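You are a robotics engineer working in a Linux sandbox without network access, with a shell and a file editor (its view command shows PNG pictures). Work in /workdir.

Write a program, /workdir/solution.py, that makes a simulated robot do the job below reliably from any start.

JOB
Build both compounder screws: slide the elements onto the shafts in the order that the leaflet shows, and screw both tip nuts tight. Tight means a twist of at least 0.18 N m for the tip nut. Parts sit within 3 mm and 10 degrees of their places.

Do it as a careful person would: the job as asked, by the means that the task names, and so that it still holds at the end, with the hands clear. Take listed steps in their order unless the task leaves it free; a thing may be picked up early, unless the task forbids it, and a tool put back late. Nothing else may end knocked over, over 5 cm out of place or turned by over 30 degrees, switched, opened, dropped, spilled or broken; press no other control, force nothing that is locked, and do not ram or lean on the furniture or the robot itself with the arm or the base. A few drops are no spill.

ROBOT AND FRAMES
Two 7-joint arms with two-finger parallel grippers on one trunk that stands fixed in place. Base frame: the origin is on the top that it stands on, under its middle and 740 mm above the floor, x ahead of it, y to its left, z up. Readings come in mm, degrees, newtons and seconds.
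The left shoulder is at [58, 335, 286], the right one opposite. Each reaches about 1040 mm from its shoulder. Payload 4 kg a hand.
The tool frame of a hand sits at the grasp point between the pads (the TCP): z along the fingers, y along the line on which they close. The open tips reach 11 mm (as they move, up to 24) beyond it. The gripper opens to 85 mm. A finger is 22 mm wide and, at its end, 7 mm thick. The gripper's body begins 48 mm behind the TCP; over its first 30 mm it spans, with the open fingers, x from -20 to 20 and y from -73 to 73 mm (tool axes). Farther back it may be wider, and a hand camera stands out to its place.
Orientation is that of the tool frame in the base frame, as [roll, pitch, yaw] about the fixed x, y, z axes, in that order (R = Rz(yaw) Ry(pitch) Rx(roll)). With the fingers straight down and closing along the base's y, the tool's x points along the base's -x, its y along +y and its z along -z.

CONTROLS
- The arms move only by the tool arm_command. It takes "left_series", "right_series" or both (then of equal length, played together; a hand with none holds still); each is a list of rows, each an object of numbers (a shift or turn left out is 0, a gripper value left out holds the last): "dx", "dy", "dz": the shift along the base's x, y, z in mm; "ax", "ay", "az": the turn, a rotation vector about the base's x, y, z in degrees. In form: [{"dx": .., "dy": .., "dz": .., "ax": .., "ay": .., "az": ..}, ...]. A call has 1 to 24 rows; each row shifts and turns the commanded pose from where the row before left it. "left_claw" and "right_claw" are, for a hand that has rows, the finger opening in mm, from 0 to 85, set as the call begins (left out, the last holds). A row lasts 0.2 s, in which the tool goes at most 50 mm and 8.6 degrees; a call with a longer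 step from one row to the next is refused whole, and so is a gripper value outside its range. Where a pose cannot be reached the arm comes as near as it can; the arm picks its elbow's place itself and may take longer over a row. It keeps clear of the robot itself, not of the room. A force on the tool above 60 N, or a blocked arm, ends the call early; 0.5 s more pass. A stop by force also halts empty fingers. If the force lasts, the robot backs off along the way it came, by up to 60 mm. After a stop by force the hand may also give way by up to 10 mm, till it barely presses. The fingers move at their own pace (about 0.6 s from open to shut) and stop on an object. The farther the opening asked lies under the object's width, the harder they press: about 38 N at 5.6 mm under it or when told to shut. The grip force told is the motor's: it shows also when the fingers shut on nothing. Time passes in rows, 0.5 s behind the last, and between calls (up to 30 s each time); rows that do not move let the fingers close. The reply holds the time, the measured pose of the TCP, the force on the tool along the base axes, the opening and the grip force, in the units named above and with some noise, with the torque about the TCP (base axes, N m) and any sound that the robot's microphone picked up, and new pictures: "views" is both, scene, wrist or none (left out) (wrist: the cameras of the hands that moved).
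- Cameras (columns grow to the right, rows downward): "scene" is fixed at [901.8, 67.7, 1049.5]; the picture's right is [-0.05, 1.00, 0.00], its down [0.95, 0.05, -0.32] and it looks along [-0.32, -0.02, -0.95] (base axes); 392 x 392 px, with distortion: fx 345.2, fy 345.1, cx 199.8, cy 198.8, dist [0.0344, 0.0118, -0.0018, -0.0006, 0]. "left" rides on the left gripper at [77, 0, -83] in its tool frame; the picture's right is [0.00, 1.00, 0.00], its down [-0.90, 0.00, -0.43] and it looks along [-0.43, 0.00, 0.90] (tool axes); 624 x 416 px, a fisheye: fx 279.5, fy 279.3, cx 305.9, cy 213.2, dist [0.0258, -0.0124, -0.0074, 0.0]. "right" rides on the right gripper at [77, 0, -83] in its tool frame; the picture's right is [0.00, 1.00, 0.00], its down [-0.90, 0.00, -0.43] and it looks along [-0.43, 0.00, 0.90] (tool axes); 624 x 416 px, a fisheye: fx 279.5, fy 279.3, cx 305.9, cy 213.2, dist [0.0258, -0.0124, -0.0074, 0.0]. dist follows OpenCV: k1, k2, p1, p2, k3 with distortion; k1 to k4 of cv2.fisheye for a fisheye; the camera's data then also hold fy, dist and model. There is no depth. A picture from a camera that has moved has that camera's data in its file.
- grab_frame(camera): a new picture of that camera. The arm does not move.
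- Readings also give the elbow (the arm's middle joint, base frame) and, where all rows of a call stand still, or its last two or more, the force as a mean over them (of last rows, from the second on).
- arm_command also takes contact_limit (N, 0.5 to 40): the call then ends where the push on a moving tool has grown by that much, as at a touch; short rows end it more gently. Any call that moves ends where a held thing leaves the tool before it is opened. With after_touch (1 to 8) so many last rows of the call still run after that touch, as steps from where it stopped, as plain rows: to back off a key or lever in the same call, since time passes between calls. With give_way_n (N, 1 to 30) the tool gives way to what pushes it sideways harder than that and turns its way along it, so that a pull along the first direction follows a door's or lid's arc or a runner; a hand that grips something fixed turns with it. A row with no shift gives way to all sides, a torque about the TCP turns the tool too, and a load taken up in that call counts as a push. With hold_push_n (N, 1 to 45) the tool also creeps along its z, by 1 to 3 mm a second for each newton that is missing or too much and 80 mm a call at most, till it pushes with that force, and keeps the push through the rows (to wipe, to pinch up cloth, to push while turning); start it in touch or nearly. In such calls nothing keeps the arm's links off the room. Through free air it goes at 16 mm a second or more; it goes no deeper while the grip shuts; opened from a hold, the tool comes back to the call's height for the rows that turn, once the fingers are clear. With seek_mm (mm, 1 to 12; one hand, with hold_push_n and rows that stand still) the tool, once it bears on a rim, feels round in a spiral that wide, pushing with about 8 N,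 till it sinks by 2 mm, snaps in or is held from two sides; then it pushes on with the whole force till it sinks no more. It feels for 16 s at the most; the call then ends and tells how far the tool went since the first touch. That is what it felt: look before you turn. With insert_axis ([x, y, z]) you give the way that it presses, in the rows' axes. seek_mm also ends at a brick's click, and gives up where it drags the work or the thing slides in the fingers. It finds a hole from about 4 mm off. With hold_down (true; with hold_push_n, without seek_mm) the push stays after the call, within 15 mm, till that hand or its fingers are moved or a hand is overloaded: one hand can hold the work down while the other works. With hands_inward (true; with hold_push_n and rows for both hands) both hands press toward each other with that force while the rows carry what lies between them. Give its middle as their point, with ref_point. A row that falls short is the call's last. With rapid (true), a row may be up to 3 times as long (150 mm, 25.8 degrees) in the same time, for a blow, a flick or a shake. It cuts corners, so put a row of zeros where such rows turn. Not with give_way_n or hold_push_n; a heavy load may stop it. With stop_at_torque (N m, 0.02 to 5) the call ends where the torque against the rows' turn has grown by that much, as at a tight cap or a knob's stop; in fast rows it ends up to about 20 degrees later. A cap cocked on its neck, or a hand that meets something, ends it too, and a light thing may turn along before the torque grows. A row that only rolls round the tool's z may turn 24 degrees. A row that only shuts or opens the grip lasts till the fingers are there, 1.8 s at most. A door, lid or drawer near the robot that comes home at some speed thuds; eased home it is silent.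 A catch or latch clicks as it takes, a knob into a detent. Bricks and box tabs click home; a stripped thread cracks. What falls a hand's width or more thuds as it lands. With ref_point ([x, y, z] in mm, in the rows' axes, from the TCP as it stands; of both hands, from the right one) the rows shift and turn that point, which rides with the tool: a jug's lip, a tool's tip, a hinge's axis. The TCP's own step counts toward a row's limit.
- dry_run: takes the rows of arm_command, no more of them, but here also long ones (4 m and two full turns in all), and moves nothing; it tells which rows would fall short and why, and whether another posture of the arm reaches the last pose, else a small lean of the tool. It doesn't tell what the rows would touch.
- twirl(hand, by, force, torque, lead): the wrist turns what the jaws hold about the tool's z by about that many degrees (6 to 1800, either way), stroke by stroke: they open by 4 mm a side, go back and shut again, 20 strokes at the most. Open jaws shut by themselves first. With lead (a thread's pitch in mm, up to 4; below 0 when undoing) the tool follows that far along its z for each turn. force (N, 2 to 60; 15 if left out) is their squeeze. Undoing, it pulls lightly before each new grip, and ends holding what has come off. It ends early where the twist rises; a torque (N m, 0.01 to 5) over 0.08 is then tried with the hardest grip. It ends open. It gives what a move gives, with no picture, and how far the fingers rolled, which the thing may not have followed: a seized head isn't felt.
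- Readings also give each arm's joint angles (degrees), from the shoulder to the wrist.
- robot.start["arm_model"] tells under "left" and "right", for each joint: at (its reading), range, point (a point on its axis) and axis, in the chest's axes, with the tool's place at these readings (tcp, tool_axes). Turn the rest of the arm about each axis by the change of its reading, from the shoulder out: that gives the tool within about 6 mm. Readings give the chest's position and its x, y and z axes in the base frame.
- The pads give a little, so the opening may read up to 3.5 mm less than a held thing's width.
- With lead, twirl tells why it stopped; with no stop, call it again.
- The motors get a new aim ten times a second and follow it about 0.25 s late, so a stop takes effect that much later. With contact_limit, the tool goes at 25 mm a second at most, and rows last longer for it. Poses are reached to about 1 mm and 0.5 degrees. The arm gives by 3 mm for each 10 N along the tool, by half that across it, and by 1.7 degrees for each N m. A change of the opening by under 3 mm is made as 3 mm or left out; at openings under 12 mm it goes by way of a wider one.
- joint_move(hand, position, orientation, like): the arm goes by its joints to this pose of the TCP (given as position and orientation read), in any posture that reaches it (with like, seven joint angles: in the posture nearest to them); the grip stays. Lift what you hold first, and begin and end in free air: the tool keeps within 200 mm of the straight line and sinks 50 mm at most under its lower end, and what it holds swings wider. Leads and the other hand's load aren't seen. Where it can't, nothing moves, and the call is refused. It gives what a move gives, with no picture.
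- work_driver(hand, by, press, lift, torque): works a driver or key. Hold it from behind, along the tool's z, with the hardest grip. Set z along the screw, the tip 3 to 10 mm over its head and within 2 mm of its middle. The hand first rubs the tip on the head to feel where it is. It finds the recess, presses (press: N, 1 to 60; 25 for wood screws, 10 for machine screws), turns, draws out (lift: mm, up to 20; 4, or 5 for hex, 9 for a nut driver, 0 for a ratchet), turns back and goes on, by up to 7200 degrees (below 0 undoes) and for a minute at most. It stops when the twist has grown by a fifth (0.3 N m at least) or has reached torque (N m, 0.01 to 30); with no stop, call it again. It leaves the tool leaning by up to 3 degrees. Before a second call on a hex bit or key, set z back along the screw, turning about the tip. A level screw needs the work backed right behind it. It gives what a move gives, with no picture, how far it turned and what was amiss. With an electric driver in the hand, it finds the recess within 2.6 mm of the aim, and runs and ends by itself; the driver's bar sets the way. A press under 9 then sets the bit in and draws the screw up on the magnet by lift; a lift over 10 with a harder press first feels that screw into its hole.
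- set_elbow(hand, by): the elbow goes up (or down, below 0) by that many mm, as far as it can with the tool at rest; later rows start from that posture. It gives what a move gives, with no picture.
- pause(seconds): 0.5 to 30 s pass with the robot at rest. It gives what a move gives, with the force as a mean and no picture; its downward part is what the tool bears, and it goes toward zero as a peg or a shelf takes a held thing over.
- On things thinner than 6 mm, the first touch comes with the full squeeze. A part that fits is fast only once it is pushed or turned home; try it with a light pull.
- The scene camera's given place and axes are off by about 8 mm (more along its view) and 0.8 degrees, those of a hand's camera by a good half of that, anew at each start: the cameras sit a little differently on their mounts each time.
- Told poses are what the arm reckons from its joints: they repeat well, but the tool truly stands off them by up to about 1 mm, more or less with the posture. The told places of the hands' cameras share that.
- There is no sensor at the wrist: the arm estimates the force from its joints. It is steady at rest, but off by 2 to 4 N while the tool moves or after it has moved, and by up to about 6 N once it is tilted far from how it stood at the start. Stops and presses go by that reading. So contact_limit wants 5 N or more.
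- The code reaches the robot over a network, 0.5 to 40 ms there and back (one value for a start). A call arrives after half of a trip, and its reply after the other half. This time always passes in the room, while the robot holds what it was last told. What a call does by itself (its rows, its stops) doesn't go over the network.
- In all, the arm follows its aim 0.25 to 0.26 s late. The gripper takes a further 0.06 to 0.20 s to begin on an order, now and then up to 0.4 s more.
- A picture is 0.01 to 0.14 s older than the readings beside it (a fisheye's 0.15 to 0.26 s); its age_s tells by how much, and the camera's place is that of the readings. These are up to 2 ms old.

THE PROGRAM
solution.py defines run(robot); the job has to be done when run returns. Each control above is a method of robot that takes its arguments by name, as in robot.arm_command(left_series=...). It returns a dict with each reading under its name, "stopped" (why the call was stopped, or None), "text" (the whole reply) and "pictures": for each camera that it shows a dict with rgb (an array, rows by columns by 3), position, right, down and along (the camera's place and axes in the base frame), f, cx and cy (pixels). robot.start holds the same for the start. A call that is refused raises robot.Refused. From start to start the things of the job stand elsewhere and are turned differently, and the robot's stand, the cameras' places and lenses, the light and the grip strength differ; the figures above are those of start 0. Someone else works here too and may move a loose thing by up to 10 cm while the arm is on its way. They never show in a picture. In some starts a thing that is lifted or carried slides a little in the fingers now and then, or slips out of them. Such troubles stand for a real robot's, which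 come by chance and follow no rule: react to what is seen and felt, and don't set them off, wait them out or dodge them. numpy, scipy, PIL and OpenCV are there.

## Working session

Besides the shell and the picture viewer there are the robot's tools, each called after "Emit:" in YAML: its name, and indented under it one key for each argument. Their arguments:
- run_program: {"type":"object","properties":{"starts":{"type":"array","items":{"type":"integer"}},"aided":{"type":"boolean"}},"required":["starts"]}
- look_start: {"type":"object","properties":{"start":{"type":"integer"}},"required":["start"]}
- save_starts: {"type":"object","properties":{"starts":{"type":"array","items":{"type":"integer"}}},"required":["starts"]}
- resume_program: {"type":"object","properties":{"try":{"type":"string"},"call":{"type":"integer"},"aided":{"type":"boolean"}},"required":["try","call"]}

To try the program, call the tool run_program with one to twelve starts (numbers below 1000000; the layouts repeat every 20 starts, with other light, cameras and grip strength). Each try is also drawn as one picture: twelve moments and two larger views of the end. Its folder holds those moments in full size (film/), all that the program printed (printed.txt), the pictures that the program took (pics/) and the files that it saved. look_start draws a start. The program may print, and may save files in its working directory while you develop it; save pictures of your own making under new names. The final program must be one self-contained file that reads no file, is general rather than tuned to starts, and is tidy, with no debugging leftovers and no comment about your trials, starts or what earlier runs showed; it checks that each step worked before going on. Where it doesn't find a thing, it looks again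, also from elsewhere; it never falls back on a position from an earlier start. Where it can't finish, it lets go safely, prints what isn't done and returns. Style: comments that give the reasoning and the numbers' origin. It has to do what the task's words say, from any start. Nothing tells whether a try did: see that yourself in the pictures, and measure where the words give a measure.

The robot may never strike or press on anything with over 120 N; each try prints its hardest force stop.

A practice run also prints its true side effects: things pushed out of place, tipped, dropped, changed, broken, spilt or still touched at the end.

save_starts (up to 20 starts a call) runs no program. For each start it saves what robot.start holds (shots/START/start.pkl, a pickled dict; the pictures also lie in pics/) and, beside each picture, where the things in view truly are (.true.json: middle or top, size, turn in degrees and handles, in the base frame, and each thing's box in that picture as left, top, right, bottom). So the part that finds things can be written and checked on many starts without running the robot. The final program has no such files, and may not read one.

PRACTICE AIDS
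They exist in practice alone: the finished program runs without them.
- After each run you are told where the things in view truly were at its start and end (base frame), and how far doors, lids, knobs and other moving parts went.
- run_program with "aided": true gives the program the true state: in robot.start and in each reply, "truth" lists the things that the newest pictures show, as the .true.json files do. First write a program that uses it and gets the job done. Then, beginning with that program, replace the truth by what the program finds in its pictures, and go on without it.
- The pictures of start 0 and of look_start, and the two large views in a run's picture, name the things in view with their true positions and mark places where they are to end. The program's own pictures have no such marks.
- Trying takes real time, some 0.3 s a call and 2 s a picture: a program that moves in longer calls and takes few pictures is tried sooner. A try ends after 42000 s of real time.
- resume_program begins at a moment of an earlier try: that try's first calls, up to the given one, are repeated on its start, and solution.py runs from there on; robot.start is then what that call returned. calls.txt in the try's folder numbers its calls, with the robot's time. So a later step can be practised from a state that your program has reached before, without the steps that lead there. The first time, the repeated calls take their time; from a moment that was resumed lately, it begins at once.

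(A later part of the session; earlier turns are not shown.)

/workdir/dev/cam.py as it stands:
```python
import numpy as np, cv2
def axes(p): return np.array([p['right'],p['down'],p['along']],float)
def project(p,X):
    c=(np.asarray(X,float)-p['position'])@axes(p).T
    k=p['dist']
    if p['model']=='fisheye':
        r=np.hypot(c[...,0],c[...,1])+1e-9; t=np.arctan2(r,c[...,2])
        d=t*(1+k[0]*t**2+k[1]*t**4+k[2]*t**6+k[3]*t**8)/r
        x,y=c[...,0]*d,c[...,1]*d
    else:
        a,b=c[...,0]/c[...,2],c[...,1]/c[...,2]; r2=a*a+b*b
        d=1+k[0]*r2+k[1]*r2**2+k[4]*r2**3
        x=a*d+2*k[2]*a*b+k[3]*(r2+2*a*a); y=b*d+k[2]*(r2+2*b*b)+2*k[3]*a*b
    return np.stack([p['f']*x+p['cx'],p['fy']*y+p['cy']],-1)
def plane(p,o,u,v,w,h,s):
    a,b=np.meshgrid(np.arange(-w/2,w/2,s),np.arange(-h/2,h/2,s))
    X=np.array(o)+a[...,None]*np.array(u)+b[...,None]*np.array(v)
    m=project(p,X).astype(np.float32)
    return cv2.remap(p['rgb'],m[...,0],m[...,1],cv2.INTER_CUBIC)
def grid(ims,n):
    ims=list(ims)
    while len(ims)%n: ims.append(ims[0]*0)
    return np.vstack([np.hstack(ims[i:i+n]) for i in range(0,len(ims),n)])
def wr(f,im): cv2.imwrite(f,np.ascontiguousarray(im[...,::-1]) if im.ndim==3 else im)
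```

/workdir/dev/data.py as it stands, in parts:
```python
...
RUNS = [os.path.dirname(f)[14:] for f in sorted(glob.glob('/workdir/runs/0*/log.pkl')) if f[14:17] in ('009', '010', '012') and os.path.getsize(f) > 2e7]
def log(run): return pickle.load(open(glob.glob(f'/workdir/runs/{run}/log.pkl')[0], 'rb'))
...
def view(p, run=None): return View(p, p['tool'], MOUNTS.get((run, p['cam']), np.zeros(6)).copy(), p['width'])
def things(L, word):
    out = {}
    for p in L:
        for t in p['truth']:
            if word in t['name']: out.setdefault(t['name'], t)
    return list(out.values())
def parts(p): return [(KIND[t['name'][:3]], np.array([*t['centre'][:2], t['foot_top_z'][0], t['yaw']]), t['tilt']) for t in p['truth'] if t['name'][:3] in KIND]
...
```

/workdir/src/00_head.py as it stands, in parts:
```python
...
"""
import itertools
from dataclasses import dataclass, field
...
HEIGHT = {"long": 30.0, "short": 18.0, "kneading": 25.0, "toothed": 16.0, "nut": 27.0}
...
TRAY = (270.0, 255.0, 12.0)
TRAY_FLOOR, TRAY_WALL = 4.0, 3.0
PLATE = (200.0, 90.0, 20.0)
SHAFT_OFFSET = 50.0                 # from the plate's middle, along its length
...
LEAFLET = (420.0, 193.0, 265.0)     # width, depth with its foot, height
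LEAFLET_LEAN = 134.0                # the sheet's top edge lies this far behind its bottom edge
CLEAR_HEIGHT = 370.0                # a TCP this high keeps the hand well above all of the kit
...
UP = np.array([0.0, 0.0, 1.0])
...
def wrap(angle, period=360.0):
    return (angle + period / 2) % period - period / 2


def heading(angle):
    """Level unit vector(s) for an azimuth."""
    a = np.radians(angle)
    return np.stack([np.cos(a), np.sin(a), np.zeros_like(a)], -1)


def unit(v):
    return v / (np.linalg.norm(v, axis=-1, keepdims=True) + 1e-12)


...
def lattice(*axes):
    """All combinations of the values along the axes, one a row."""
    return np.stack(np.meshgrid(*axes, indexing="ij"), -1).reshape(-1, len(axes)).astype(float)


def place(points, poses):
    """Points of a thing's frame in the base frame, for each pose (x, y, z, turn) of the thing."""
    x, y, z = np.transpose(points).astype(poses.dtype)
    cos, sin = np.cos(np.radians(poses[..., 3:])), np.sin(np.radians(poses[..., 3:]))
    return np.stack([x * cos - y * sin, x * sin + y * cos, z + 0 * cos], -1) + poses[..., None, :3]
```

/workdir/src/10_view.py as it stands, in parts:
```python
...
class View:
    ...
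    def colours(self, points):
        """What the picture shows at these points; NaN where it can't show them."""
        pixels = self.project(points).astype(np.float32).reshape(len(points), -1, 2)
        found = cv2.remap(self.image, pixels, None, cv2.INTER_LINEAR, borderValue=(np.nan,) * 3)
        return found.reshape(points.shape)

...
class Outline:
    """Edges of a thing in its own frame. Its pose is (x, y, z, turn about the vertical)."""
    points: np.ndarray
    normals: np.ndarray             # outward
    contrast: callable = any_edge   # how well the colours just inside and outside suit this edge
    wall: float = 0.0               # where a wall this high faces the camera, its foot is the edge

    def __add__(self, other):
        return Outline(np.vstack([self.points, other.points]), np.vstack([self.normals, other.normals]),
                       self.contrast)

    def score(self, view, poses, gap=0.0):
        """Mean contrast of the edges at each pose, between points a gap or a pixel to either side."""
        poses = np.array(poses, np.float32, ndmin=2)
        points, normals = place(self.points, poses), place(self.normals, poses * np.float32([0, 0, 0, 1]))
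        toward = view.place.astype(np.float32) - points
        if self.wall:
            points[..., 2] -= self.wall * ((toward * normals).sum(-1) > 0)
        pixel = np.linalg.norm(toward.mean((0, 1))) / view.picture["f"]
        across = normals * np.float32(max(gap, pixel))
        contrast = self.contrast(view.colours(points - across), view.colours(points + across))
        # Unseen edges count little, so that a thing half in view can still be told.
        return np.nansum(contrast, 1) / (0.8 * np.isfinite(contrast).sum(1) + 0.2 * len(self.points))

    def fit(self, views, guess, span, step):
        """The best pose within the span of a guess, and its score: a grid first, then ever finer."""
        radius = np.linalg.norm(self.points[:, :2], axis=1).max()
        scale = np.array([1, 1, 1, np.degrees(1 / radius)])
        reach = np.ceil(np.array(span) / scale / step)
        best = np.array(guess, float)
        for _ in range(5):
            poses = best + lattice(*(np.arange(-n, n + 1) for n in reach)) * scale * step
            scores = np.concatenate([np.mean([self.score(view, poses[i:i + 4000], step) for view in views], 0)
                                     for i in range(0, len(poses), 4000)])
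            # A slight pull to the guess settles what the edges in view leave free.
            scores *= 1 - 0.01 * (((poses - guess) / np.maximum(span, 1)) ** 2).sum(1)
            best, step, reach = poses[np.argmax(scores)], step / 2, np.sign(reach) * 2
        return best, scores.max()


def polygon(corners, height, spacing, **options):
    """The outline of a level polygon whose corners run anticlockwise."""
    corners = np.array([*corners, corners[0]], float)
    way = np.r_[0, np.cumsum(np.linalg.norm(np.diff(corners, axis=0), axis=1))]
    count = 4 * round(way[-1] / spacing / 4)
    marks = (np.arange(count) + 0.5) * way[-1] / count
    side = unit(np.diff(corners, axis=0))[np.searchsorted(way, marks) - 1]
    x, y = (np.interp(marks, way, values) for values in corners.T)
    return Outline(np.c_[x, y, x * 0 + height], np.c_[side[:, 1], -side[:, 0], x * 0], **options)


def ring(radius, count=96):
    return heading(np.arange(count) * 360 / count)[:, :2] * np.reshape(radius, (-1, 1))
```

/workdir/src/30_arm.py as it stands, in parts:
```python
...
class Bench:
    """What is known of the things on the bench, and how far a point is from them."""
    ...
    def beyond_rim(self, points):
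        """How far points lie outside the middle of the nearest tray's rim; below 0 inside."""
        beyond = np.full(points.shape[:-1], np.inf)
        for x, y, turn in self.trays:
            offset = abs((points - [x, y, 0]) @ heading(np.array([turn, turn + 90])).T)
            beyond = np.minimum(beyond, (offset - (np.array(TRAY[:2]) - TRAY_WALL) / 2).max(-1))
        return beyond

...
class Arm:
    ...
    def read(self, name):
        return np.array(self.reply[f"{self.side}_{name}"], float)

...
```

View /workdir/v/a.png

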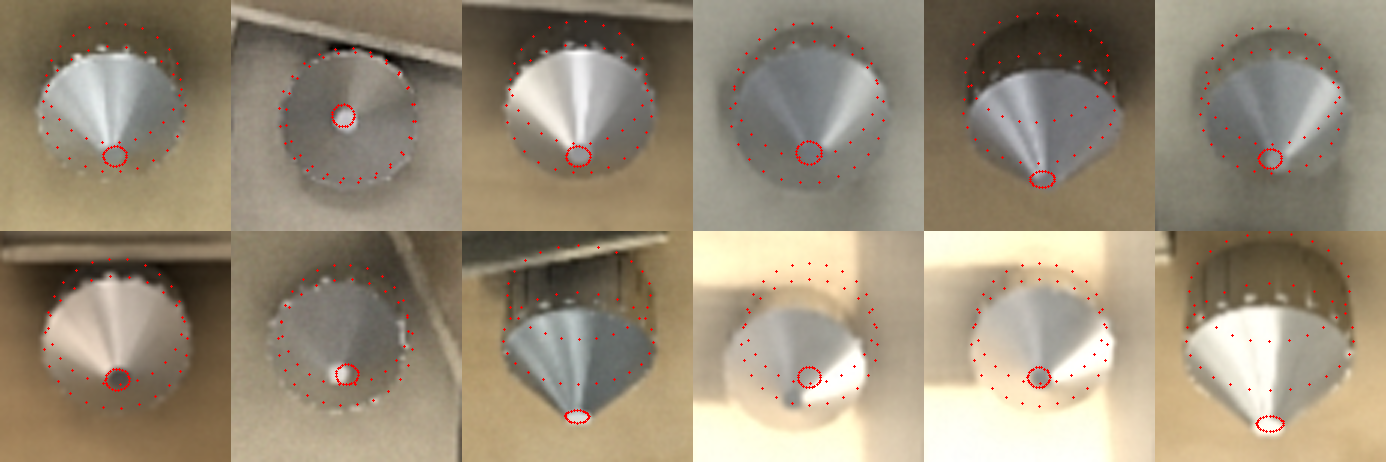

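```bash
cd /workdir && python - <<'EOF'
s=open('src/10_view.py').read()
s=s.replace('''    normals: np.ndarray             # outward
''','''    normals: np.ndarray             # outward
    weights: np.ndarray             # below 0 where the thing shows no edge
''')
s=s.replace('''                       self.contrast)

''','''                       np.r_[self.weights, other.weights], self.contrast)

''')
s=s.replace('''        return np.nansum(contrast, 1) / (0.8 * np.isfinite(contrast).sum(1) + 0.2 * len(self.points))
''','''        seen = np.where(np.isfinite(contrast), 1, 0.2) @ self.weights.clip(0)
        return np.nan_to_num(contrast) @ self.weights / seen
''')
s=s.replace("def polygon(corners, height, spacing, **options):","def polygon(corners, height, spacing, weight=1.0, **options):")
s=s.replace("np.c_[side[:, 1], -side[:, 0], x * 0], **options)","np.c_[side[:, 1], -side[:, 0], x * 0], x * 0 + weight,\n                   **options)")
s+='''

def rectangle(length, width):
    return np.array([(1, -1), (1, 1), (-1, 1), (-1, -1)]) * [length / 2, width / 2]
'''
open('src/10_view.py','w').write(s)
h=open('src/00_head.py').read()
h=h.replace("PLATE = (200.0, 90.0, 20.0)","PLATE = (200.0, 90.0, 16.0)").replace("LEAFLET_LEAN = 134.0","LEAFLET_LEAN = 135.0")
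open('src/00_head.py','w').write(h)
EOF
python - <<'EOF'
import sys; sys.path.insert(0,'dev')
from data import *
ims=[];tr=[]
for r in RUNS:
    L=log(r); t=things(L,'leaf')[0]; v=view([p for p in L if p['tag']=='park' and p['cam']=='scene'][0]); f=heading(t['yaw']-90.)
    sl=unit(UP*265-f*135); o=np.array([*t['centre'][:2],0])+f*93
    ims.append(plane(v.picture,o+sl*148.5,np.cross(UP,f),-sl,480,360,1))
    hue=lambda c:np.array([c.mean(),c[0]-c[2],c[1]-(c[0]+c[2])/2]).round(2)
    med=lambda P:hue(np.nanmedian(v.colours(P),0)); g=np.c_[lattice(*[np.linspace(-1,1,7)]*2),np.zeros(49)]
    s=things(L,'stand')[0]; T=things(L,'tray')[0]
    print(r[-3:],'plate',med(g*25+[*s['centre'][:2],16]),'tray',med(g*80+T['centre']),'wood',med(g*25+T['centre']+f*170),'paper',med(o+sl*200+g[:,:1]*np.cross(UP,f)*150+g[:,1:2]*sl*60),'rect',med(o+sl*45+np.cross(UP,f)*(105+g[:,:1]*30)+g[:,1:2]*sl*10))
    if len(tr)<12:
        p=[p for p in L if p['tag']=='survey'][0]; w=view(p,r); T=min(things(L,'tray'),key=lambda t:np.linalg.norm(t['centre']-w.place)); P=place(np.c_[lattice(np.arange(95,155,.5),np.arange(-150,150,1.5)),np.full(120*200,12)],np.array([*T['centre'][:2],0,T['yaw']]))
        tr.append(np.nan_to_num(np.exp(w.colours(P.reshape(120,200,3)))-15).clip(0,255).astype(np.uint8))
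wr('v/a.png',np.hstack([np.mean(ims,0).astype(np.uint8),grid(tr,4)]))
EOF
```

```text
t25 plate [ 4.64 -0.57  0.25] tray [5.2  0.18 0.04] wood [5.08 0.33 0.07] paper [5.37 0.09 0.02] rect [ 4.32 -0.33  0.17]
116 plate [ 4.57 -0.47  0.22] tray [5.1  0.19 0.04] wood [4.94 0.39 0.07] paper [5.36 0.14 0.01] rect [ 4.13 -0.32  0.17]
t46 plate [ 4.5  -0.68  0.23] tray [5.07 0.02 0.04] wood [4.91 0.2  0.06] paper [ 5.17 -0.07  0.02] rect [ 4.12 -0.49  0.17]
t67 plate [ 4.45 -0.49  0.22] tray [5.04 0.21 0.03] wood [4.88 0.38 0.05] paper [5.12 0.12 0.01] rect [ 4.12 -0.29  0.16]
141 plate [ 4.95 -0.4   0.12] tray [5.16 0.06 0.04] wood [4.98 0.23 0.06] paper [ 5.31 -0.02  0.02] rect [ 4.25 -0.44  0.17]
162 plate [ 4.61 -0.51  0.18] tray [5.06 0.13 0.03] wood [4.9  0.3  0.05] paper [5.18 0.03 0.  ] rect [ 4.16 -0.38  0.15]
183 plate [ 4.65 -0.35  0.19] tray [5.05 0.26 0.04] wood [4.9  0.4  0.06] paper [5.15 0.14 0.03] rect [ 4.12 -0.25  0.17]
204 plate [ 4.7  -0.53  0.25] tray [5.18 0.22 0.03] wood [4.84 0.36 0.03] paper [5.2  0.18 0.01] rect [ 4.17 -0.26  0.13]
228 plate [ 4.74 -0.4   0.21] tray [5.18 0.23 0.04] wood [5.06 0.41 0.08] paper [5.36 0.14 0.03] rect [ 4.3  -0.28  0.18]
249 plate [ 4.67 -0.34  0.2 ] tray [5.14 0.31 0.05] wood [4.96 0.49 0.08] paper [5.22 0.2  0.03] rect [4.84 0.35 0.04]
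270 plate [ 4.51 -0.38  0.2 ] tray [4.99 0.22 0.06] wood [4.81 0.37 0.09] paper [5.14 0.11 0.03] rect [ 4.09 -0.3   0.17]
291 plate [ 4.55 -0.39  0.21] tray [5.09 0.23 0.04] wood [4.94 0.4  0.07] paper [5.16 0.15 0.  ] rect [ 4.1  -0.26  0.16]
313 plate [ 4.65 -0.36  0.22] tray [5.09 0.28 0.06] wood [4.95 0.42 0.08] paper [5.08 0.21 0.02] rect [ 4.13 -0.23  0.17]
334 plate [ 4.52 -0.57  0.19] tray [5.09 0.12 0.02] wood [4.9  0.28 0.03] paper [ 5.22  0.02 -0.01] rect [ 4.17 -0.38  0.13]
```

View /workdir/v/a.png

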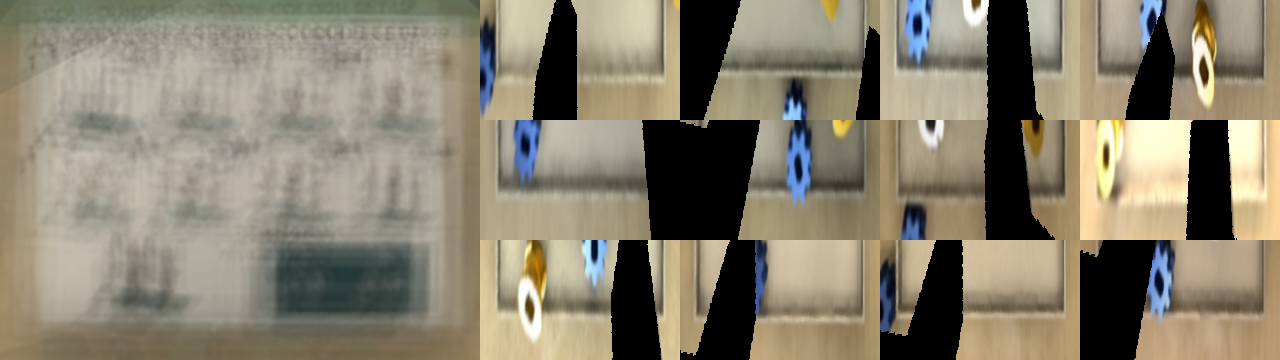

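```bash
cd /workdir && cat > src/20_find.py <<'EOF'


# ---------------------------------------------------------------- how the things look

def warmth(colour):
    """Red over blue. Against the wood it is lower by 0.17 on a tray and by 0.85 on the stand's plate."""
    return colour[..., 0] - colour[..., 2]


def teal_edge(inner, outer):
    step = outer - inner
    return np.minimum(warmth(step) / 0.85, (step[..., 0] - step[..., 1]) / 0.6).clip(0, 1.2)


def panel_edge(inner, outer):
    """The dark teal drawing of the plate on the leaflet, against the paper."""
    step = outer - inner
    return np.minimum(warmth(step) / 0.45, step.mean(-1)).clip(0, 1)


def tray_edge(inner, outer):
    return 1 - abs(warmth(outer - inner) / 0.17 - 1).clip(0, 1)


def light_edge(inner, outer):
    return np.tanh((inner - outer).mean(-1) / 0.4)


def on_sheet(left, right, low, high, **options):
    """A rectangle on the leaflet's front sheet, measured from the middle of its bottom edge."""
    middle = np.array([left + right, low + high]) / 2
    flat = polygon(rectangle(right - left, high - low) + middle, 0, 18, **options)
    sheet = np.array([[0, 1, 0], unit(np.array([-LEAFLET_LEAN, 0, LEAFLET[2]])), [0, 0, 0]])
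    return Outline(flat.points @ sheet, flat.normals @ sheet, flat.weights, flat.contrast)


def rim_outline():
    """Both edges of a rim's top, which is lighter than the shade beside it."""
    outside = rectangle(*TRAY[:2])
    inside = (outside - np.sign(outside) * TRAY_WALL)[::-1]
    return polygon(outside, TRAY[2], 6, contrast=light_edge) + polygon(inside, TRAY[2], 6)


def part_outline(kind):
    """The edges of an upright part's top, and the lines near them that show none."""
    height, angle = HEIGHT[kind], np.arange(96) * 3.75
    if kind == "nut":
        # The knurled band mirrors the floor and hardly shows. The cone's sheen runs out from its tip.
        cone = polygon(ring(6), 21.4, 2, -0.5) + polygon(ring(10), 16, 2, -0.5)
        sheen = Outline(cone.points, np.cross(UP, cone.normals), -cone.weights)
        cone.normals = unit(cone.normals - 1.34 * UP)
        return polygon(ring(13), NUT_BAND, 1.5) + polygon(ring(1.8), height, 0.8) + cone + sheen
    bore = ring(6.9).clip([-7, -4.95], [7, 4.95])
    if kind == "toothed":
        face = ring(np.interp(abs(wrap(angle, 45)), (7.5, 15), (17.8, 13.55)))
    else:
        face = ring(1) * [17.8, 11.9]
    return (polygon(bore, height, 1.2) + polygon(face, height, 2.4, 0.7)
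            + polygon(ring(1) * [10.5, 8.5], height, 3.5, -1.5))


PLATE_OUTLINE = polygon(rectangle(*PLATE[:2]), PLATE[2], 12, contrast=teal_edge, wall=PLATE[2])
TRAY_OUTLINE = polygon(rectangle(*TRAY[:2]), TRAY[2] / 2, 26, contrast=tray_edge)
RIM_OUTLINE = rim_outline()
PANEL_OUTLINE = on_sheet(30, 180, 13, 80, contrast=panel_edge)
SHEET_OUTLINE = on_sheet(-210, 210, 0, 297) + on_sheet(30, 180, 13, 80)
PART_OUTLINE = {kind: part_outline(kind) for kind in HEIGHT}
EOF
cat > dev/t_over.py <<'EOF'
from data import *
def tr(L):
    s=things(L,'stand')[0]; t=things(L,'leaf')
    return np.array([*s['centre'][:2],0,s['yaw']]), t and np.r_[(t[0]['centre']+heading(t[0]['yaw']-90.)*93)[:2],0,t[0]['yaw']-90], [np.array([*T['centre'][:2],0,T['yaw']]) for T in things(L,'tray')]
def err(a,b,per): d=a-b; return np.array([d[0],d[1],wrap(d[3],per)]).round(1)
if __name__=='__main__':
  for r in RUNS:
    L=log(r); v=view([p for p in L if p['tag']=='park' and p['cam']=='scene'][0]); S,F,T=tr(L); t0=time.time()
    s,a=PLATE_OUTLINE.fit([v],(550,0,0,0),(400,600,0,90),20)
    f,b=PANEL_OUTLINE.fit([v],(450,0,0,0),(450,650,0,180),20); f2,c=SHEET_OUTLINE.fit([v],f,(25,25,0,12),6)
    t,d=TRAY_OUTLINE.fit([v],(550,0,0,0),(450,650,0,45),22)
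    print(r[-3:],err(s,S,180),a.round(2),err(f,F,360),b.round(2),err(f2,F,360),c.round(2),min([err(t,x,90) for x in T],key=np.linalg.norm),d.round(2),round(time.time()-t0,1))
EOF
python dev/t_over.py 2>&1 | tail -20; grep -q NUT_BAND src/00_head.py || sed -i 's/^TRAY = /NUT_BAND = 12.0                     # height of the knurled band under the nut'"'"'s cone\nTRAY = /' src/00_head.py; python dev/t_over.py
```

```text
Traceback (most recent call last):
  File "/workdir/dev/t_over.py", line 1, in <module>
    from data import *
  File "/workdir/dev/data.py", line 4, in <module>
    for f in sorted(glob.glob('/workdir/src/*.py')): exec(compile(open(f).read(), f, 'exec'))
                                                     ~~~~^^^^^^^^^^^^^^^^^^^^^^^^^^^^^^^^^^^^
  File "/workdir/src/20_find.py", line 67, in <module>
    PART_OUTLINE = {kind: part_outline(kind) for kind in HEIGHT}
                          ~~~~~~~~~~~~^^^^^^
  File "/workdir/src/20_find.py", line 52, in part_outline
    return polygon(ring(13), NUT_BAND, 1.5) + polygon(ring(1.8), height, 0.8) + cone + sheen
                             ^^^^^^^^
NameError: name 'NUT_BAND' is not defined
t25 [-15.5  -8.8  -0.3] 0.31 [-9.6 -9.2  0.6] 0.36 [-10.4 -11.5  -0.4] 0.34 [-6.1 -7.9 -0.2] 0.48 1.1
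116 [-11.8 -10.    0.8] 0.41 [-11.9 -15.5   0.2] 0.52 [-10.  -12.9  -0.2] 0.46 [-21.6 -13.2   0.5] 0.34 1.0
t46 [7.  9.5 0.8] 0.45 [ 5.   6.2 -0.4] 0.59 [ 6.5  8.1 -0.8] 0.41 [10.9  9.4 -0.1] 0.48 0.9
t67 [-6.   0.   0.9] 0.39 [ 2.8 -2.8  1.6] 0.42 [ 2.8 -4.2  1. ] 0.4 [-15.6 -10.5   0.2] 0.43 0.9
141 [10.5 17.  -0.1] 0.34 [ 9.5 14.5 -0. ] 0.64 [12.1 17.1 -0.6] 0.43 [ 9.9 20.1 -0.4] 0.52 1.0
162 [ -4.  -14.2  -0.1] 0.42 [ -3.3 -18.   -0.7] 0.57 [ -1.8 -15.4  -0.9] 0.46 [-11.  -19.8  -0.3] 0.33 0.8
183 [8.5 6.5 1.7] 0.3 [12.8  0.5 -1.9] 0.4 [17.  -0.6 -0.1] 0.36 [10.6  3.  -0.4] 0.56 0.8
204 [ 5.5  8.5 -0.9] 0.48 [ 7.4  3.6 -0.5] 0.47 [ 8.1  5.5 -1. ] 0.49 [10.6 -7.8 -0. ] 0.4 0.8
228 [-13.   -2.   -0.9] 0.44 [-14.3  -4.1  -1.2] 0.55 [-11.3  -2.6  -0.5] 0.45 [-9.8 -4.6 -0.9] 0.57 1.0
249 [-21.2  25.5   1.2] 0.43 [-20.4  19.8   2.7] 0.42 [-22.6  21.6   1. ] 0.47 [-22.4  29.1   0. ] 0.59 1.0
270 [ -2.8 -22.5   0.2] 0.41 [ -5.9 -28.6  -1.3] 0.54 [ -2.1 -26.7  -0.6] 0.44 [ -1.8 -12.1  -0. ] 0.38 1.0
291 [16.8 -4.2  0.7] 0.38 [ 13.5 -10.6  -0.2] 0.41 [ 15.7 -10.2  -0.1] 0.41 [14.4 -2.9 -0.7] 0.58 1.0
313 [-13.2   6.8  -0.5] 0.24 [-8.9  6.1 -1.6] 0.45 [-9.3  5.4 -2. ] 0.37 [-14.1  15.4  -0.4] 0.43 1.0
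334 [-0.8  9.  -0.4] 0.47 [ 1.   8.5 -0.7] 0.57 [ 0.2  9.3 -1.7] 0.43 [-3.9  6.4 -0.8] 0.46 0.9
```

```bash
cd /workdir && cat >> src/20_find.py <<'EOF'


def blobs(views, middle, reach):
    """Places, strongest first, where something the size of a part stands out from wood or tray."""
    cell = 2.0
    marks = np.arange(-reach - 40, reach + 41, cell)
    points = (lattice(marks, marks, [13]) + [*middle[:2], 0]).reshape(len(marks), -1, 3)
    odd, bare = [], []
    for view in views:
        colours = view.colours(points)
        seen = np.isfinite(colours[..., 0])
        seen &= unit(view.place - points)[..., 2] > 0.5
        if not seen.any():
            continue
        filled = colours[tuple(ndimage.distance_transform_edt(~seen, return_indices=True)[1])]
        ground = cv2.medianBlur((filled * 80 - 200).astype(np.uint8), 37) / 80 + 2.5 + 1 / 160
        step = filled - ground
        # Shadows are dark but soft and of the ground's hue; parts differ in hue and have sharp edges.
        sharp = ndimage.gaussian_gradient_magnitude(filled.mean(-1), 0.7)
        odd.append(np.where(seen, np.tanh((warmth(step) / 0.13) ** 2 + (step.mean(-1) / 0.8) ** 2
                                          + (sharp / 0.12) ** 2), np.nan))
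        green = ground[..., 1] - (ground[..., 0] + ground[..., 2]) / 2
        bare.append(np.where(seen, (green < 0.14) & (warmth(ground) > -0.15), np.nan))
    if not odd:
        return []
    count = np.maximum(np.isfinite(odd).sum(0), 1)
    odd, bare = np.nansum(odd, 0) / count, np.nansum(bare, 0) / count
    strength = ndimage.gaussian_filter(odd, 7 / cell) - ndimage.gaussian_filter(odd, 25 / cell)
    strength *= bare
    peaks = (strength == ndimage.maximum_filter(strength, 15)) & (strength > 0.12)
    global DBG; DBG = odd, strength
    return sorted(zip(strength[peaks], points[peaks]), key=lambda blob: -blob[0])
EOF
cat > dev/t_blob.py <<'EOF'
from data import *
ims=[]
for r in RUNS:
    L=log(r)
    for cam in('left','right'):
        P=[p for p in L if p['tag']=='survey' and p['cam']==cam]; V=[view(p,r) for p in P]
        T=min(things(L,'tray'),key=lambda t:np.linalg.norm(t['centre']-np.mean([v.place for v in V],0)))
        A=sorted(parts(L[0]),key=lambda x:np.linalg.norm(x[1][:3]-T['centre']))[:7]
        B=blobs(V,T['centre'],260); import data; odd,st=data.DBG
        out=[];used=set()
        for k,f,_ in A:
            d=[np.linalg.norm(b[1][:2]-f[:2]) for b in B]; i=np.argmin(d); used.add(i)
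            if k=='nut' or d[i]>6 or B[i][0]<.4: out.append('%s %.0f %.2f'%(k[0],d[i],B[i][0]))
        print(r[-3:],cam[0],out,'false',len(B)-7,[round(float(b[0]),2) for i,b in enumerate(B) if i not in used][:3])
        ims.append((odd*255).astype(np.uint8))
wr('v/a.png',grid(ims[8:23],5))
EOF
python dev/t_blob.py
```

```text
t25 l ['n 0 0.47', 'k 15 0.50', 't 6 0.57', 'l 11 0.45'] false 30 [0.59, 0.47, 0.46]
t25 r ['s 7 0.60', 's 10 0.55', 'n 4 0.45'] false 38 [0.58, 0.56, 0.49]
116 l ['t 9 0.59', 'k 6 0.50', 'n 4 0.60', 'l 14 0.57'] false 30 [0.63, 0.59, 0.58]
116 r ['k 7 0.55', 's 9 0.55', 'n 1 0.54'] false 37 [0.57, 0.55, 0.55]
t46 l ['k 7 0.58', 'n 2 0.37', 't 13 0.49', 'l 11 0.57'] false 27 [0.54, 0.51, 0.51]
t46 r ['n 15 0.53', 'l 13 0.54'] false 39 [0.56, 0.56, 0.48]
t67 l ['t 6 0.52', 's 10 0.46', 'n 5 0.54'] false 27 [0.56, 0.52, 0.49]
t67 r ['s 7 0.52', 's 9 0.45', 'l 21 0.54', 'n 2 0.62'] false 42 [0.6, 0.54, 0.5]
141 l ['n 4 0.50', 't 10 0.56', 't 15 0.48', 'l 11 0.59'] false 28 [0.57, 0.57, 0.54]
141 r ['k 7 0.58', 'l 10 0.52', 's 8 0.53', 'n 3 0.61'] false 34 [0.59, 0.56, 0.56]
162 l ['n 4 0.44', 't 9 0.58', 'k 7 0.42', 's 6 0.60'] false 29 [0.65, 0.57, 0.56]
162 r ['k 6 0.55', 'l 7 0.48', 'n 1 0.68'] false 34 [0.6, 0.56, 0.53]
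183 l ['t 9 0.54', 'k 7 0.48', 'n 1 0.50', 't 7 0.56'] false 28 [0.52, 0.51, 0.5]
183 r ['s 9 0.59', 's 8 0.54', 'n 3 0.58'] false 36 [0.58, 0.56, 0.53]
204 l ['l 1 0.36', 's 17 0.36', 'n 3 0.39', 'k 12 0.45'] false 33 [0.59, 0.55, 0.51]
204 r ['s 10 0.52', 's 10 0.51', 'k 25 0.40', 'n 2 0.54'] false 38 [0.55, 0.53, 0.51]
228 l ['t 8 0.55', 'k 9 0.48', 'n 10 0.52'] false 29 [0.56, 0.53, 0.51]
228 r ['l 11 0.54', 's 9 0.51', 's 8 0.51', 'n 1 0.62'] false 32 [0.59, 0.57, 0.52]
249 l ['n 5 0.51', 'l 7 0.50', 's 8 0.59', 'l 13 0.55', 'k 11 0.59'] false 30 [0.61, 0.58, 0.56]
249 r ['s 6 0.60', 'l 21 0.48', 'k 10 0.46', 's 6 0.49', 's 12 0.52', 'n 3 0.58'] false 32 [0.55, 0.51, 0.47]
270 l ['n 4 0.54', 't 11 0.53'] false 28 [0.58, 0.57, 0.55]
270 r ['k 6 0.49', 's 7 0.50', 'l 13 0.44', 'n 2 0.61'] false 37 [0.57, 0.54, 0.53]
291 l ['t 11 0.56', 't 11 0.54', 'n 3 0.59', 'k 7 0.55', 's 9 0.65'] false 34 [0.65, 0.57, 0.54]
291 r ['l 6 0.50', 's 9 0.48', 'n 1 0.67'] false 38 [0.57, 0.51, 0.51]
313 l ['t 7 0.57', 'k 8 0.49', 'n 4 0.45', 't 7 0.50', 's 7 0.54', 'l 12 0.59'] false 28 [0.58, 0.56, 0.54]
313 r ['n 1 0.39', 's 7 0.52'] false 29 [0.62, 0.58, 0.58]
334 l ['n 2 0.45', 'l 8 0.63', 't 9 0.53', 'k 14 0.52', 't 7 0.55', 'l 13 0.61'] false 31 [0.61, 0.58, 0.58]
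334 r ['k 8 0.54', 'n 3 0.56', 'l 19 0.43'] false 29 [0.58, 0.49, 0.46]
```

View /workdir/v/a.png

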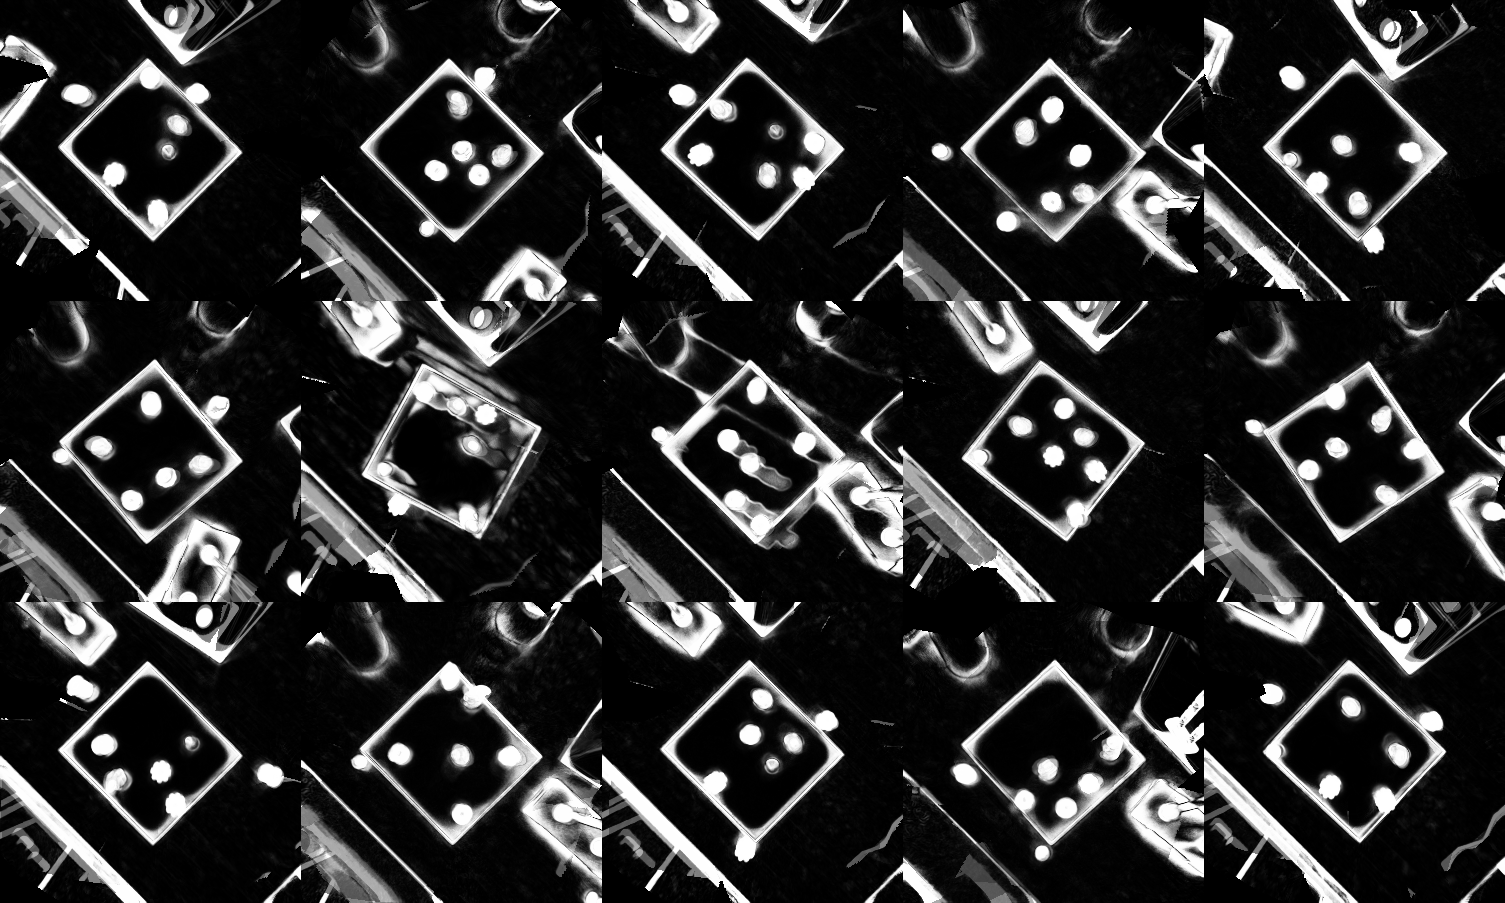

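```bash
cd /workdir && python - <<'EOF'
s=open('src/20_find.py').read()
s=s[:s.index('def blobs')]
s+='''def odd_hue(views, points):
    """For a grid of points 1 mm apart: how much a part-sized patch differs in hue from all round it.

    Steel is bluer than wood, tray and their shadows; brass is much yellower.
    """
    disc = cv2.getStructuringElement(cv2.MORPH_ELLIPSE, (27, 27))
    maps = []
    for view in views:
        hue = cv2.blur(warmth(view.colours(points)), (4, 4))[::2, ::2] if 0 else warmth(view.colours(points[::2, ::2]))
        seen = np.isfinite(hue) & (unit(view.place - points[::2, ::2])[..., 2] > 0.5)
        hue = cv2.medianBlur(hue[tuple(ndimage.distance_transform_edt(~seen, return_indices=True)[1])], 3)
        odd = np.maximum(cv2.morphologyEx(hue, cv2.MORPH_BLACKHAT, disc) - 0.02,
                         cv2.morphologyEx(hue, cv2.MORPH_TOPHAT, disc) - 0.25)
        maps.append(np.where(seen, np.tanh(odd.clip(0) / 0.12), np.nan))
    odd = np.nansum(maps, 0) / np.maximum(np.isfinite(maps).sum(0), 1)
    return cv2.resize(ndimage.gaussian_filter(odd, 3.5), points.shape[1::-1])
'''
s=s.replace("cv2.blur(warmth(view.colours(points)), (4, 4))[::2, ::2] if 0 else ","")
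open('src/20_find.py','w').write(s)
s=open('src/10_view.py').read()
s=s.replace('''        return best, scores.max()
''','''        return best, scores.max()

    def scan(self, views, feet):
        """Score and turn of the best pose at each point of a grid of feet that lie 1 mm apart.

        The contrasts are mapped once for each height and direction; a pose then only adds them up.
        """
        @functools.cache
        def colours(height):
            return [view.colours(feet + np.float32(UP * height)) for view in views]

        @functools.cache
        def contrasts(height, direction):
            shift = np.c_[np.zeros((2, 2)), 1.2 * heading(direction * 22.5)[1::-1]]
            maps = [self.contrast(*(cv2.warpAffine(image, np.eye(2, 3) + side * shift, image.shape[1::-1],
                                                   borderValue=(np.nan,) * 3) for side in (1, -1)))
                    for image in colours(height)]
            return np.pad(np.nansum(maps, 0) / (np.isfinite(maps).sum(0, np.float32) + 0.3), 20)

        turns, (rows, columns) = np.arange(0.0, 180, 11.25), feet.shape[:2]
        scores = np.zeros((len(turns), rows, columns), np.float32)
        directions = np.degrees(np.arctan2(self.normals[:, 1], self.normals[:, 0]))
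        for turn, score in zip(turns, scores):
            points = place(self.points, np.array([20, 20, 0, turn])).round().astype(int)
            for (i, j, height), direction, weight in zip(points, directions + turn, self.weights):
                score += contrasts(height, round(direction / 22.5) % 8)[i:i + rows, j:j + columns] * float(weight)
        return scores.max(0) / self.weights.clip(0).sum(), turns[scores.argmax(0)]
''')
open('src/10_view.py','w').write(s)
h=open('src/00_head.py').read()
h=h.replace("import itertools","import functools\nimport itertools")
open('src/00_head.py','w').write(h)
EOF
cat > dev/t_blob.py <<'EOF'
from data import *
ims=[];R=[]
for r in RUNS:
    L=log(r); b=Bench(); b.trays=[(*t['centre'][:2],t['yaw']) for t in things(L,'tray')]
    for cam in('left','right'):
        P=[p for p in L if p['tag']=='survey' and p['cam']==cam]; V=[view(p,r) for p in P]
        T=min(things(L,'tray'),key=lambda t:np.linalg.norm(t['centre']-np.mean([v.place for v in V],0)))
        A=parts(L[0]); m=np.arange(-280,280); feet=(lattice(m,m,[0])+[*T['centre'][:2],0]).reshape(560,560,3).astype(np.float32); feet[...,2]=4*(b.beyond_rim(feet)<0)
        hue=odd_hue(V,feet+np.float32(UP*15)); row=[hue]
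        for k in HEIGHT:
            s,t=PART_OUTLINE[k].scan(V,feet)
            if k in('long','nut'): row.append(s.clip(0)*3)
            pk=(s==ndimage.maximum_filter(s,25))&(s>.03)
            for i,j in zip(*np.nonzero(pk)):
                a=min(A,key=lambda a:np.linalg.norm(a[1][:2]-feet[i,j,:2])); d=np.linalg.norm(a[1][:2]-feet[i,j,:2]); f=np.r_[feet[i,j],t[i,j]]
                c=np.array([np.nanmedian(v.colours(place(np.c_[ring(1,16)*[11,8.5],np.full(16,HEIGHT[k] if k!='nut' else 16)],f)),0)-np.nanmedian(v.colours(place(np.c_[ring(40,32),np.zeros(32)],f)),0) for v in V])
                c=np.nanmedian(c,0)
                R.append((r[-3:]+cam[0],k,a[0] if d<20 else 'none',d,s[i,j],hue[i,j],c.mean(),warmth(c),wrap(t[i,j]-a[1][3],180),tuple(a[1][:2]),tuple(f)))
        ims.append(np.hstack(row).clip(0,1)[::2,::2]*255)
pickle.dump(R,open('/tmp/R.pkl','wb'))
wr('v/a.png',grid(ims[12:18],2).astype(np.uint8))
EOF
time python -W ignore dev/t_blob.py; cat > dev/t_blob2.py <<'EOF'
import pickle,numpy as np
np.set_printoptions(precision=2,suppress=True,linewidth=200)
R=pickle.load(open('/tmp/R.pkl','rb'))
K=['long','short','kneading','toothed','nut']
for k in K:
    X=np.array([x[3:9] for x in R if x[1]==k==x[2] and x[3]<4]); print(k,len(X))
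    for n,c in zip(('d','score','hue','bright','warm','yaw'),X.T): print('   ',n,np.percentile(c,[0,5,50,95,100]),end='')
    F=sorted([x for x in R if x[1]==k and x[2]=='none'],key=lambda x:-x[4]); print('\n  false',np.array([x[4:6] for x in F[:4]]).ravel(),'hue>.3',[(x[0],*np.round(x[4:8],2).tolist()) for x in F if x[5]>.3][:4])
    print('  beaten',[(x[0],y[1],round(float(x[4]),2),round(float(y[4]),2)) for x in R if x[1]==k==x[2] and x[3]<4 for y in R if y[0]==x[0] and y[9]==x[9] and y[3]<20 and y[4]>x[4]][:10])
EOF
python dev/t_blob2.py
```

```text
long 55
    d [0.   0.   1.   2.24 2.24]    score [0.39 0.45 0.53 0.62 0.71]    hue [0.66 0.67 0.73 0.96 0.97]    bright [-0.1  -0.04  0.17  0.41  0.47]    warm [-0.35 -0.31 -0.18 -0.13 -0.07]    yaw [-10.5   -6.5   -1.5    7.32  10.  ]
  false [0.28 0.34 0.28 0.36 0.27 0.38 0.24 0.5 ] hue>.3 [('183l', 0.28, 0.34, -0.46, -0.65), ('270l', 0.28, 0.36, -0.63, -0.84), ('249l', 0.27, 0.38, -0.11, 0.22), ('334l', 0.24, 0.5, -0.66, -0.02)]
  beaten [('291l', 'kneading', 0.65, 0.67)]
short 56
    d [0.   0.   1.   2.   2.24]    score [0.35 0.38 0.43 0.51 0.53]    hue [0.73 0.75 0.83 0.97 0.98]    bright [-0.82 -0.62 -0.42 -0.15  0.06]    warm [-0.45 -0.42 -0.25 -0.23 -0.22]    yaw [-8.5  -6.25 -0.88  7.31  8.5 ]
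  false [0.3  0.86 0.27 0.63 0.26 0.69 0.24 0.58] hue>.3 [('270l', 0.3, 0.86, -0.8, -0.55), ('141l', 0.27, 0.63, -0.75, -0.88), ('204l', 0.26, 0.69, -0.68, -0.61), ('270l', 0.24, 0.58, -0.7, -0.63)]
  beaten []
kneading 28
    d [0.   0.   1.   2.15 2.24]    score [0.42 0.43 0.51 0.57 0.61]    hue [0.89 0.91 0.97 0.98 0.98]    bright [-0.84 -0.61 -0.41  0.01  0.07]    warm [0.22 0.65 1.01 1.07 1.1 ]    yaw [-6.   -5.16 -0.75  5.16  7.5 ]
  false [0.28 0.39 0.25 0.25 0.24 0.4  0.24 0.57] hue>.3 [('270l', 0.28, 0.39, -0.56, -0.54), ('270l', 0.24, 0.4, -0.8, -0.81), ('334l', 0.24, 0.57, -0.73, 0.11), ('270l', 0.23, 0.45, -0.77, 0.09)]
  beaten [('249l', 'long', 0.49, 0.51)]
toothed 28
    d [1.   1.   1.41 2.24 2.24]    score [0.35 0.36 0.44 0.56 0.61]    hue [0.97 0.97 0.98 0.99 0.99]    bright [-0.9  -0.88 -0.71 -0.04  0.2 ]    warm [-1.18 -1.11 -0.98 -0.88 -0.85]    yaw [-5.75 -4.91 -1.38  4.75  4.75]
  false [0.32 0.65 0.2  0.32 0.19 0.55 0.19 0.45] hue>.3 [('116l', 0.32, 0.65, -0.64, 0.05), ('249l', 0.2, 0.32, -0.26, 0.23), ('141l', 0.19, 0.55, 0.23, -0.25), ('270l', 0.19, 0.45, -0.12, -0.08)]
  beaten []
nut 28
    d [0.   1.   1.   2.   2.24]    score [0.15 0.16 0.2  0.23 0.25]    hue [0.4  0.43 0.65 0.85 0.87]    bright [-0.34 -0.3  -0.15  0.2   0.29]    warm [-0.36 -0.31 -0.14 -0.04 -0.03]    yaw [-84.   -75.3   -0.25  81.5   87.75]
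  false [0.24 0.43 0.21 0.26 0.19 0.32 0.19 0.21] hue>.3 [('270l', 0.24, 0.43, -0.38, -0.04), ('228l', 0.19, 0.32, -0.33, 0.28), ('291l', 0.19, 0.88, 0.59, 0.43), ('t46l', 0.19, 0.71, -0.36, 0.34)]
  beaten [('249l', 'short', 0.16, 0.17)]
real	2m28.953s
user	2m28.814s
sys	0m7.579s
```

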